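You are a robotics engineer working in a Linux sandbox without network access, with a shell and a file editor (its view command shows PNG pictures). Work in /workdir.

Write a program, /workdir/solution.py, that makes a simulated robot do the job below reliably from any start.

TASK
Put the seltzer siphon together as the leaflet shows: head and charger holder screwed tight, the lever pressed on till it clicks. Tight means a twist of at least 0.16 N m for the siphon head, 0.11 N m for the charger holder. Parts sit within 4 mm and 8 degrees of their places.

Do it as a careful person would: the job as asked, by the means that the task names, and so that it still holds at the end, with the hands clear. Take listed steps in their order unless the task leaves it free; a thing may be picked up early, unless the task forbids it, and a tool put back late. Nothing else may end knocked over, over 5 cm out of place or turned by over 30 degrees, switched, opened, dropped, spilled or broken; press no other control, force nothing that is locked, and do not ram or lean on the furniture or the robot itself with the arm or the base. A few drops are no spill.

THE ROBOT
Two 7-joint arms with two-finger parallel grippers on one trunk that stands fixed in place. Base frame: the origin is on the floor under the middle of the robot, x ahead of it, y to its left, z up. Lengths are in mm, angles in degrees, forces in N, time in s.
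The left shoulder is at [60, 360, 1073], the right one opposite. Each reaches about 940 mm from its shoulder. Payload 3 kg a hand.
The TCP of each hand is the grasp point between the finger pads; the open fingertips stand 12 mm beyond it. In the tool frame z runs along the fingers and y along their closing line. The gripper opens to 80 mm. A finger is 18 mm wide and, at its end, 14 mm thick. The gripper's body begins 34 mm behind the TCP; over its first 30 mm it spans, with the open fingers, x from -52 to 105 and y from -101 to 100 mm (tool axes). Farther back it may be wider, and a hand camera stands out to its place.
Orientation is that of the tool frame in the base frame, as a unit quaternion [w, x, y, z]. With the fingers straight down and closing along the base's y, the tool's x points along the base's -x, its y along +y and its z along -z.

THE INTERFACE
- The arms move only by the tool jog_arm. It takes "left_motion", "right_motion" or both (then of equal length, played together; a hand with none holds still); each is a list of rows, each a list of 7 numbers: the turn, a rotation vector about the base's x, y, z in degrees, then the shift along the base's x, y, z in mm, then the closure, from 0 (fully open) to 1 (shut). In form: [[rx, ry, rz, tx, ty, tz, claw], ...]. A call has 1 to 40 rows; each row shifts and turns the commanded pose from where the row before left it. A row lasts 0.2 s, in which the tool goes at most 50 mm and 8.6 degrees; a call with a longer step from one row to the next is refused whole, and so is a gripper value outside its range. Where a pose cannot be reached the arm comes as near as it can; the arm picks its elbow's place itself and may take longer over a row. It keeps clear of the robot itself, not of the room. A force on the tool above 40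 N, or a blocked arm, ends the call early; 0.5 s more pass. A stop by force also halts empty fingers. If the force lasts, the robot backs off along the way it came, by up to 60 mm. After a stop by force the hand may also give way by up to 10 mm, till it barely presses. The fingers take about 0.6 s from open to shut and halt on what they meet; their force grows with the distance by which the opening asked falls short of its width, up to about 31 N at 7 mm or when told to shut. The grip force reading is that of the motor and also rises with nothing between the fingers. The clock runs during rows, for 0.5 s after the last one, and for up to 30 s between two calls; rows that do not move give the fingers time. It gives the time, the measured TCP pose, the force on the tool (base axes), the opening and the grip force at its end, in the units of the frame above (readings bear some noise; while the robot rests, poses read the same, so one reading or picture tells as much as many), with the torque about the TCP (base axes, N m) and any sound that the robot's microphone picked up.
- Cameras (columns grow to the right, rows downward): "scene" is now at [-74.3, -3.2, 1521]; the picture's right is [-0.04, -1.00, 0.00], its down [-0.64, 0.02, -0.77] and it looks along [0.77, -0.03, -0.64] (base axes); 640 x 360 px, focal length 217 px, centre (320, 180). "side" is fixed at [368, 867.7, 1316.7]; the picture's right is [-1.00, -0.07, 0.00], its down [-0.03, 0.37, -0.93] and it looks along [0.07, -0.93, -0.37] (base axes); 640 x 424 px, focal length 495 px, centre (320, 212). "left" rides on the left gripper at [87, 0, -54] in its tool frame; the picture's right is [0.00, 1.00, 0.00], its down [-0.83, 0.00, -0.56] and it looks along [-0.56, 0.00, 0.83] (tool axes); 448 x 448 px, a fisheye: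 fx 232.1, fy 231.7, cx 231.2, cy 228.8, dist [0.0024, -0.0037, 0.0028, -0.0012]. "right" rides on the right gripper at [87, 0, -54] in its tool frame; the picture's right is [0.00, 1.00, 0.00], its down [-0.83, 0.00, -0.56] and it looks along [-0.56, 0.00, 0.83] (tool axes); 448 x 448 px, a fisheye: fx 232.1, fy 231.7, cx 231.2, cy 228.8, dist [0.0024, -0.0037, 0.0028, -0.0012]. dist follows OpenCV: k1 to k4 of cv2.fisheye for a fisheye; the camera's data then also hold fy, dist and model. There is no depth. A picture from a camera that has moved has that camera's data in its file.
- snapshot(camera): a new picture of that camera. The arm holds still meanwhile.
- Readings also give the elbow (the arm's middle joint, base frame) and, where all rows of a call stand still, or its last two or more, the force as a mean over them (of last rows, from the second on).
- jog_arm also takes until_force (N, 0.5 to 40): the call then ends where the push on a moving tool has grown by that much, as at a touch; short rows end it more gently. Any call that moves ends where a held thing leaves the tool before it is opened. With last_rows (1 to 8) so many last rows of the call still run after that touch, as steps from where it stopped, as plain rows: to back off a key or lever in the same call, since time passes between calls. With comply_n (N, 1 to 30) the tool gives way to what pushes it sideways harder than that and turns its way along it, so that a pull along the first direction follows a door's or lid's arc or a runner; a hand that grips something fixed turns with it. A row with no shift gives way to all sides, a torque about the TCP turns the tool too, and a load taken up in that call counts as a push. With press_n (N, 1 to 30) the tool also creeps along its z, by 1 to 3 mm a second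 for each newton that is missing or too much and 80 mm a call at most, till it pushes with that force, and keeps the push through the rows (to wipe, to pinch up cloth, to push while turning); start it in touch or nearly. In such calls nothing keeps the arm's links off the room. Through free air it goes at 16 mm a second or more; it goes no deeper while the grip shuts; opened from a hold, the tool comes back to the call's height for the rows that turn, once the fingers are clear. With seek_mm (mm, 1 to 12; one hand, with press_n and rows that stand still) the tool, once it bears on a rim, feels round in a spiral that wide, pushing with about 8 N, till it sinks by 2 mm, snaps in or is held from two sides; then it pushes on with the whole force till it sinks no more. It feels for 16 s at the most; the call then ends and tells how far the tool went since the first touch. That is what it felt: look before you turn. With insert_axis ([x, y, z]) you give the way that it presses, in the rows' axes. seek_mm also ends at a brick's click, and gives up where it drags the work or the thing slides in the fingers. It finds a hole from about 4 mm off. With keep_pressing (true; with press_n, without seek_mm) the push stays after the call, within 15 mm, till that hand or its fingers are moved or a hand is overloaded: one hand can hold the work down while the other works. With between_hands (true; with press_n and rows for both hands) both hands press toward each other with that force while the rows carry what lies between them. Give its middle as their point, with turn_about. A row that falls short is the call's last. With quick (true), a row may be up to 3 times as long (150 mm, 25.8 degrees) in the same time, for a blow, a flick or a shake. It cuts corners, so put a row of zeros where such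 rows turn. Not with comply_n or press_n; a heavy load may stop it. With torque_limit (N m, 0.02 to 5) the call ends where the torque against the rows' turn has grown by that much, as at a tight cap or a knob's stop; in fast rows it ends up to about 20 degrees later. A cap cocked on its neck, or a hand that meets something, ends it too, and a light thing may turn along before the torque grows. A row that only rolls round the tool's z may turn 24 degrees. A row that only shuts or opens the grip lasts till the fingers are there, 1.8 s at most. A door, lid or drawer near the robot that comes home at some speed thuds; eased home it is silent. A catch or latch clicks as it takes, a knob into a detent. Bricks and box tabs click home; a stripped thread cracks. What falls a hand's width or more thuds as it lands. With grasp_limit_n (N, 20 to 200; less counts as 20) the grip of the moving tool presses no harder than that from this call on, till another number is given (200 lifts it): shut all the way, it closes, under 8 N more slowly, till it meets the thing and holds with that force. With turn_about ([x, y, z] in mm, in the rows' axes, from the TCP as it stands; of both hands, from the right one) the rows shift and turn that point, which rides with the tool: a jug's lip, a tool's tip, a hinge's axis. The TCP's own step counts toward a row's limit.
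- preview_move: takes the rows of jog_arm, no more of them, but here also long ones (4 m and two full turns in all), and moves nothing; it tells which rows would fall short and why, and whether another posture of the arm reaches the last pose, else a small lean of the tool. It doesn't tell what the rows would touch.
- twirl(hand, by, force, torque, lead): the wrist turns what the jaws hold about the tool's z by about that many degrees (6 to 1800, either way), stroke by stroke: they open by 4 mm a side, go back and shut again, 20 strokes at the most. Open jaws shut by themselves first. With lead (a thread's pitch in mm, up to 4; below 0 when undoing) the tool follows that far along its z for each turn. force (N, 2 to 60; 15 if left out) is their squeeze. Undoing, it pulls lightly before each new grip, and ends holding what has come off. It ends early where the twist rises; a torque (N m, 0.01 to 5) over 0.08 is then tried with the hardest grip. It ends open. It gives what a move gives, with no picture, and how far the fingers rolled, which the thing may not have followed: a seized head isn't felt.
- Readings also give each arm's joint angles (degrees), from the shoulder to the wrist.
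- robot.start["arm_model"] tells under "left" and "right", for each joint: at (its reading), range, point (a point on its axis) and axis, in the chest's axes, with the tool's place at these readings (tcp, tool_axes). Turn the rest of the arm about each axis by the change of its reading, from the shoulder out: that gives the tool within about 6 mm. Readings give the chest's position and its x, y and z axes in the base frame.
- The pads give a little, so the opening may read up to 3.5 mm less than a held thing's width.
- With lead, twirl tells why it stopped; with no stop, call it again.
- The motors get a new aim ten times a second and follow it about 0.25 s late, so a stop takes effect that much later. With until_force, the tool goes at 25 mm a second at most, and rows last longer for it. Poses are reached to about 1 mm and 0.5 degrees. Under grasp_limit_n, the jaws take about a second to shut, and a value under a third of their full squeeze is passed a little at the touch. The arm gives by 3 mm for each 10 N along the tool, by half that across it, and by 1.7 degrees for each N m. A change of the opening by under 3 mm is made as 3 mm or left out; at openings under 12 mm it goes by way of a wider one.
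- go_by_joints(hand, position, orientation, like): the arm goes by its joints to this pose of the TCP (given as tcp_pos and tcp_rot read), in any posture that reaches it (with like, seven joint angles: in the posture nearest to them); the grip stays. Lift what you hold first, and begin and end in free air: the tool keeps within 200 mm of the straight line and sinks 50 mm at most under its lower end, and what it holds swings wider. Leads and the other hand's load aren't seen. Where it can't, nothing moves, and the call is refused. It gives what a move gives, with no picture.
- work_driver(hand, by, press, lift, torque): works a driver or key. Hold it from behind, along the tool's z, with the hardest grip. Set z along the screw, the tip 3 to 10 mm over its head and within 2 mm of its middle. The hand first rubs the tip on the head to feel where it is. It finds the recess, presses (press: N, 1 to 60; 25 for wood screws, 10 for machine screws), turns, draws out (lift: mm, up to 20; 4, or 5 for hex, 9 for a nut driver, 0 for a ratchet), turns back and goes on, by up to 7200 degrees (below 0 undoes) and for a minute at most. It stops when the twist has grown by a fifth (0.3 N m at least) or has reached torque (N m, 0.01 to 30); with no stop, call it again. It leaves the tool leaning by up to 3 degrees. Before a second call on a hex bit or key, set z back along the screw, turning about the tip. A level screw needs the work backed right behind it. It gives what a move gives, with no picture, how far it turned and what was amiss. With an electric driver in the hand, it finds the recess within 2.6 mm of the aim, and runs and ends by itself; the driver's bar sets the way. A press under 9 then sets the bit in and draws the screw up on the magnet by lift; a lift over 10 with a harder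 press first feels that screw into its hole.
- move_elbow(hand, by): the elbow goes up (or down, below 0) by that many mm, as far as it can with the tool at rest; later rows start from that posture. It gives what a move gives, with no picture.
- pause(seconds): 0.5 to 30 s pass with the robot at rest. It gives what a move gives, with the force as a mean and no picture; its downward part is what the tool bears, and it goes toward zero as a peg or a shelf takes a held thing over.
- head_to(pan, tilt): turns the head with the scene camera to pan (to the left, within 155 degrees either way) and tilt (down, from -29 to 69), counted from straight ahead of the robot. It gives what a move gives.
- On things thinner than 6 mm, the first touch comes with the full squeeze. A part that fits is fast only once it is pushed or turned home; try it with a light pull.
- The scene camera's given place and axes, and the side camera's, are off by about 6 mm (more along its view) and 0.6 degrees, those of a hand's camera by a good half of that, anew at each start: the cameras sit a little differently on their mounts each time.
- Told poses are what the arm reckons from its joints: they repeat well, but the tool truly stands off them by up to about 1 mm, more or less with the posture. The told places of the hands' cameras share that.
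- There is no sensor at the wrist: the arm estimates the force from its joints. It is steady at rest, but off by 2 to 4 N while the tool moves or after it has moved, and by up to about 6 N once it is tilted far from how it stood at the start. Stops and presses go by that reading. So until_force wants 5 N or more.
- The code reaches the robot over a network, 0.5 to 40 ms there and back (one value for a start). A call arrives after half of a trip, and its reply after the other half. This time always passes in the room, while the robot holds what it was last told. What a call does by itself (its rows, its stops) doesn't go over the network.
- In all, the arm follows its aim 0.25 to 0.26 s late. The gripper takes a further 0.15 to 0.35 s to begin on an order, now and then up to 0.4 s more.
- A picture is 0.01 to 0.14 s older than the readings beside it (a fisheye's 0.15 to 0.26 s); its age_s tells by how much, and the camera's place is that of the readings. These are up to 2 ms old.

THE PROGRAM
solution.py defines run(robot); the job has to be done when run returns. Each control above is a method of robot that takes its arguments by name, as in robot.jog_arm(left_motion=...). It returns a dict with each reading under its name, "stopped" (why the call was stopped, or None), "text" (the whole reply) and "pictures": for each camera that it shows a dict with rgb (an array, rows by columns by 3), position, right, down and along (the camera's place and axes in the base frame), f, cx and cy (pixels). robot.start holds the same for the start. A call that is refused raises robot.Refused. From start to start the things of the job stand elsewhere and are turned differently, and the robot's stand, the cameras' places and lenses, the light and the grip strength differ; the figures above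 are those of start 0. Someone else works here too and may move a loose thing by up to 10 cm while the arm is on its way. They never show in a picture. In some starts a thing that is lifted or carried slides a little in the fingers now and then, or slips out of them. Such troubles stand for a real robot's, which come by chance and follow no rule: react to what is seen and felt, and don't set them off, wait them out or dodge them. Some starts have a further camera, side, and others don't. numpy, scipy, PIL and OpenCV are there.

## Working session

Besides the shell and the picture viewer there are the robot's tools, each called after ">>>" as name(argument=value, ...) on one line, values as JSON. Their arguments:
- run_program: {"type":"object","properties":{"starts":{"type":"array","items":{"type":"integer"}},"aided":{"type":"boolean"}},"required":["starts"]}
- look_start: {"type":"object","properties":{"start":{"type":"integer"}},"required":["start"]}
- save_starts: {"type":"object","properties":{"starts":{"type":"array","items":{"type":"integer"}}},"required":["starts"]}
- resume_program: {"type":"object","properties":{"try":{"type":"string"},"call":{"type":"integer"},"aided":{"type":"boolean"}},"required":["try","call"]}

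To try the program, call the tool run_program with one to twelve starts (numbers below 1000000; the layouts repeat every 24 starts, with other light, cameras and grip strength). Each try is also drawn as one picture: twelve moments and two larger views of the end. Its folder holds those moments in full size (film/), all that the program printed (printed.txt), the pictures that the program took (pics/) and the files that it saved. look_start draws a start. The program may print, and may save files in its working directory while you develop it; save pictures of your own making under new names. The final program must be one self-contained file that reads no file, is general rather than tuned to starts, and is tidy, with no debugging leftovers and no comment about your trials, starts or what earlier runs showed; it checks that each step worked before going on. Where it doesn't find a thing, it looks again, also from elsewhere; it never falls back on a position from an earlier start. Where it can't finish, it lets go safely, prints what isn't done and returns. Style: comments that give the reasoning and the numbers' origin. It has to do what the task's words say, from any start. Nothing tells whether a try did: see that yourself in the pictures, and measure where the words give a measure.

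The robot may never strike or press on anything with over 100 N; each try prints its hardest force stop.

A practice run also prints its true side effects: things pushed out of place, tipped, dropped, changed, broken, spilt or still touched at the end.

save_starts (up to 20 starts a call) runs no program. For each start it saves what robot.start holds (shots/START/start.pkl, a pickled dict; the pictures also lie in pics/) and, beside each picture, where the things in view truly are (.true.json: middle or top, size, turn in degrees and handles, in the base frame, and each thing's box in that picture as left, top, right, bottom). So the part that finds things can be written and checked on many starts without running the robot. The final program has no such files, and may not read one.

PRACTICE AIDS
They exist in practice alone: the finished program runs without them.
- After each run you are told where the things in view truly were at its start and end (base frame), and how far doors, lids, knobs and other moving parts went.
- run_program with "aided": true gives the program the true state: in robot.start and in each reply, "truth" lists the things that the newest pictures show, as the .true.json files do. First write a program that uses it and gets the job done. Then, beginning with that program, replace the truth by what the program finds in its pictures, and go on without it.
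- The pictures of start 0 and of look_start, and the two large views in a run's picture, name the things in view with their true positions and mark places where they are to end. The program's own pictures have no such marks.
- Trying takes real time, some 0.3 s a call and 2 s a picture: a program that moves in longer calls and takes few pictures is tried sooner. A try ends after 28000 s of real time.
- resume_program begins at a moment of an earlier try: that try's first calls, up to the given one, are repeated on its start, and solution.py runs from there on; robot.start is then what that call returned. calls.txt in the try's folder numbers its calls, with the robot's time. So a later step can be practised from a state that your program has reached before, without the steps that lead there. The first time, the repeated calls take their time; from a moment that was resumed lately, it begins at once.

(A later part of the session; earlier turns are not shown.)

```bash
cd /workdir; sed -n 300,470p src/g_job.py
```

```text
    def sink(self, hand, by, force=TOUCH):
        """Straight down, ever more slowly, till the force is met. Tells whether it was."""
        shares = 1 - np.linspace(1, 0, np.clip(math.ceil(by / 1.5), 1, 40) + 1)[1:] ** 1.5
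        return self.jog(hand, [shift(z=-by * share) @ self.pose(hand) for share in shares],
                        until_force=force)

    def set_down(self, name, plan):
        """Sets what the hand has down on the bench."""
        hand, body = plan.hand, self.things[name]
        goal = plan.place @ inverse(body.pose)
        self.carry(name, shift(z=hover(name)) @ plan.place)
        self.retreats[hand] = shift(*approach(plan.grip, goal))
        if not self.sink(hand, hover(name) + 10):
            raise Trouble(f"the {name} found nothing to stand on")
        self.let_go(hand)
        if self.rest_on_bench(name) > 10 and name in self.survey([name]):
            raise Trouble(f"the {name} has rolled away")

    def rest_on_bench(self, name):
        """Takes a thing to have settled into the nearest way to rest. Returns by what angle."""
        pose = self.things[name].pose
        rest = max(RESTS[name], key=lambda each: each[2, :3] @ pose[2, :3])
        rest = turn(z=turn_between(rest, pose)[2]) @ rest
        change = shift(*(pose - rest)[:2, 3]) @ rest @ inverse(pose)
        for body in self.group(name):
            body.pose = change @ body.pose
        return lean(change)

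    def spots(self, name, room):
        """Points of the bench, first the part's own, and their costs.

        The best ones have this much room around them and lie near to both arms.
        """
        points = np.mgrid[self.edge + 60:800:20, -300:301:20, TABLE:TABLE + 1].reshape(3, -1).T
        points = np.vstack([(*self.things[name].pose[:2, 3], TABLE), points])
        costs = stretch(points) + ramp(points[:, 0] - self.edge, 120, 60)
        for body in self.standing(*self.group(name)):
            apart = cdist(points[:, :2], cloud([body])[:300, :2]).min(1)
            costs += (np.maximum(room - apart, 0) / 35) ** 2
            costs[1:][apart[1:] < 50] = np.inf
        apart = cdist(points[:, :2], self.strangers[:, :2]).min(1, initial=np.inf)
        return points, costs + (np.maximum(80 - apart, 0) / 15) ** 2

    def lay_bys(self, name):
        """The best spot to lay a thing down and two others, each turned to all sides."""
        points, costs = (each[1:] for each in self.spots(name, 170))
        for _ in range(3):
            point = points[costs.argmin()]
            costs[length(points - point) < 120] = np.inf
            yield all_round(shift(*point[:2]), 45)

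    def detour(self, name, seats, lift):
        """A plan to lay a part where, and turned so that, it can well be taken to be put on."""
        pose, best = self.things[name].pose, Plan()
        for spot in self.lay_bys(name):
            places, costs = [], []
            for rest in RESTS[name]:
                # Where that takes more than one move, the first is to get it nearer to upright,
                # or else to turn another side of it toward the hands.
                onward = 36 + lean(rest) / 5 - length(turn_between(pose, spot @ rest)) / 30
                if lean(rest) < 91:
                    onward = np.minimum(onward, [
                        self.plan(name, place, FINAL_GRIPS[name], seats, lift, self.siphon).cost
                        for place in spot @ rest])
                places += [*spot @ rest, *spot @ tipped(name, rest, pose)]
                costs += [*onward, *onward + 6]
            best = min(best, self.plan(name, pose, GRIPS[name], np.array(places), 15, extra=costs),
                       key=COST)
            if best.cost < 20:
                break
        return best

    def holding(self, name):
        """The start of a plan for a thing that a hand has already."""
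        body = self.things[name]
        return Plan(0, body.hand, self.grips[body.hand], inverse(body.pose))

    def put_aside(self, name):
        """Lays down what a hand has."""
        plan = min((self.placing(self.holding(name), spot @ rest, 15)
                    for spot in self.lay_bys(name) for rest in RESTS[name]), key=COST)
        if plan.cost == np.inf:
            raise Trouble(f"there is no room to lay the {name} down")
        self.set_down(name, plan)


# ---------------------------------------------------------------------------- the job

THREAD = 720.0  # both threads take two turns
TIGHT = 0.26  # N m: the larger of the twists asked for, and 0.1 for the reading's error
# Where a part is tried when it lands on a rim. The fits leave about 1 mm of play.
PECKS = [(0, 0), *1.6 * np.array(level(0, 120, 240, 60, 180, 300))[:, :2]]


def overshoot(force):
    """How much deeper a hand has to aim to meet this force: the arm yields 0.6 mm a newton."""
    return 0.6 * force + 3


def stroke_poses(name, hand, pose):
    """The tool's poses along the clockwise stroke that suits the wrist's span best."""
    tools = grasps(SCREW_GRIPS[name], pose)
    middle = heading(pose[:3, 3] - SHOULDERS[hand]) - 45 * SIDE[hand]
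    first = tools[abs(spots_of(tools, hand)[:, 3] - middle - 95).argmin()]
    return np.array([first @ turn(z=by) for by in np.linspace(0, 190, 7)])


class Job(Handling):
    def __init__(self, robot):
        super().__init__(robot)
        self.turned, self.vain_searches = {"head": 0.0, "holder": 0.0}, 0

    def hold_for(self, name, place):
        """The best way to hold the bottle at this place while the other hand screws the part."""
        seat, best = place @ inverse(self.things["bottle"].pose) @ self.seat(name), Plan()
        with self.without(self.siphon):
            holds = self.picks([Body(SHAPES["bottle"], place)], [HOLD])
        for hold in holds:
            if hold.cost < best.cost:
                arm, tool = self.arms[hold.hand], place @ hold.grasp
                holding = arm.balls(arm.reach(tool[None])[0][0], tool, HOLD.width)
                arm = self.arms[OTHER[hold.hand]]
                tools = stroke_poses(name, arm.hand, seat)
                tools = np.concatenate([tools, shift(z=45) @ tools])
                joints, cost = arm.reach(tools)
                cost += jostling(arm.balls(joints, tools, SCREW_GRIPS[name].opening), holding)
                if hold.cost + cost.max() < min(best.cost, BARRED):
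                    best = hold._replace(cost=hold.cost + cost.max())
        return best

    def blocking(self, name, points):
        """What it costs to take a part while the siphon stands at each of the points."""
        radius = 60 if SEATS[name].base == "head" else 31  # with the spout, or the bottle alone
        least = np.full(len(points), 30.0)
        with self.without(self.siphon):
            picks = self.picks([self.things[name]], GRIPS[name])
        for hand, grip in {(pick.hand, pick.grip) for pick in picks}:
            own = [pick for pick in picks if (pick.hand, pick.grip) == (hand, grip)]
            tools = self.things[name].pose @ np.array([pick.grasp for pick in own])
            arm = self.arms[hand]
            for pick, balls in zip(own, arm.balls(arm.reach(tools)[0], tools, grip.opening)):
                balls = balls[balls[:, 2] - balls[:, 3] < TABLE + 260]
                room = (cdist(points[:, :2], balls[:, :2]) - balls[:, 3]).min(1) - radius
                least = np.minimum(least, pick.cost + crowding(room) + 2 * (not grip.final))
        return least

    def make_room(self, name, staying=0.0):
        """Moves the bottle, if need be, to where both hands can work on it and round it."""
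        bottle = self.things[name]
        points, costs = self.spots(name, 100)
        costs += sum(self.blocking(part, points) for part in SEATS
                     if self.things.get(part) in self.standing(*self.siphon))
        costs[0] += staying
        costs[1:] += 3 + length(points[1:] - points[0]) / 200
        chosen = np.argsort(costs)[:12]
        places = np.array([shift(*points[n] - points[0]) @ bottle.pose for n in chosen])
        screwed = "holder" if "holder" in self.built else "head"
        costs = costs[chosen] + [self.hold_for(screwed, place).cost / 2 for place in places]
        if chosen[costs.argmin()] != 0:
            grips = GRIPS[name][:2 if len(self.built) == 1 else 1]  # the neck is free only at first
            turns = 1 if screwed == "holder" else 8  # the holder stands off the bottle's axis
            places = np.concatenate([all_round(place, 360 // turns) for place in places])
            plan = self.plan(name, bottle.pose, grips, places, 15, extra=np.repeat(costs, turns))
            if plan.cost == np.inf:
                raise Trouble("the bottle can't be brought to a free place")
            self.lift(name, plan)
            self.set_down(name, plan)
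            self.confirm(name, plan.hand)
            self.park(plan.hand)

    def seat(self, name, pose=None):
```

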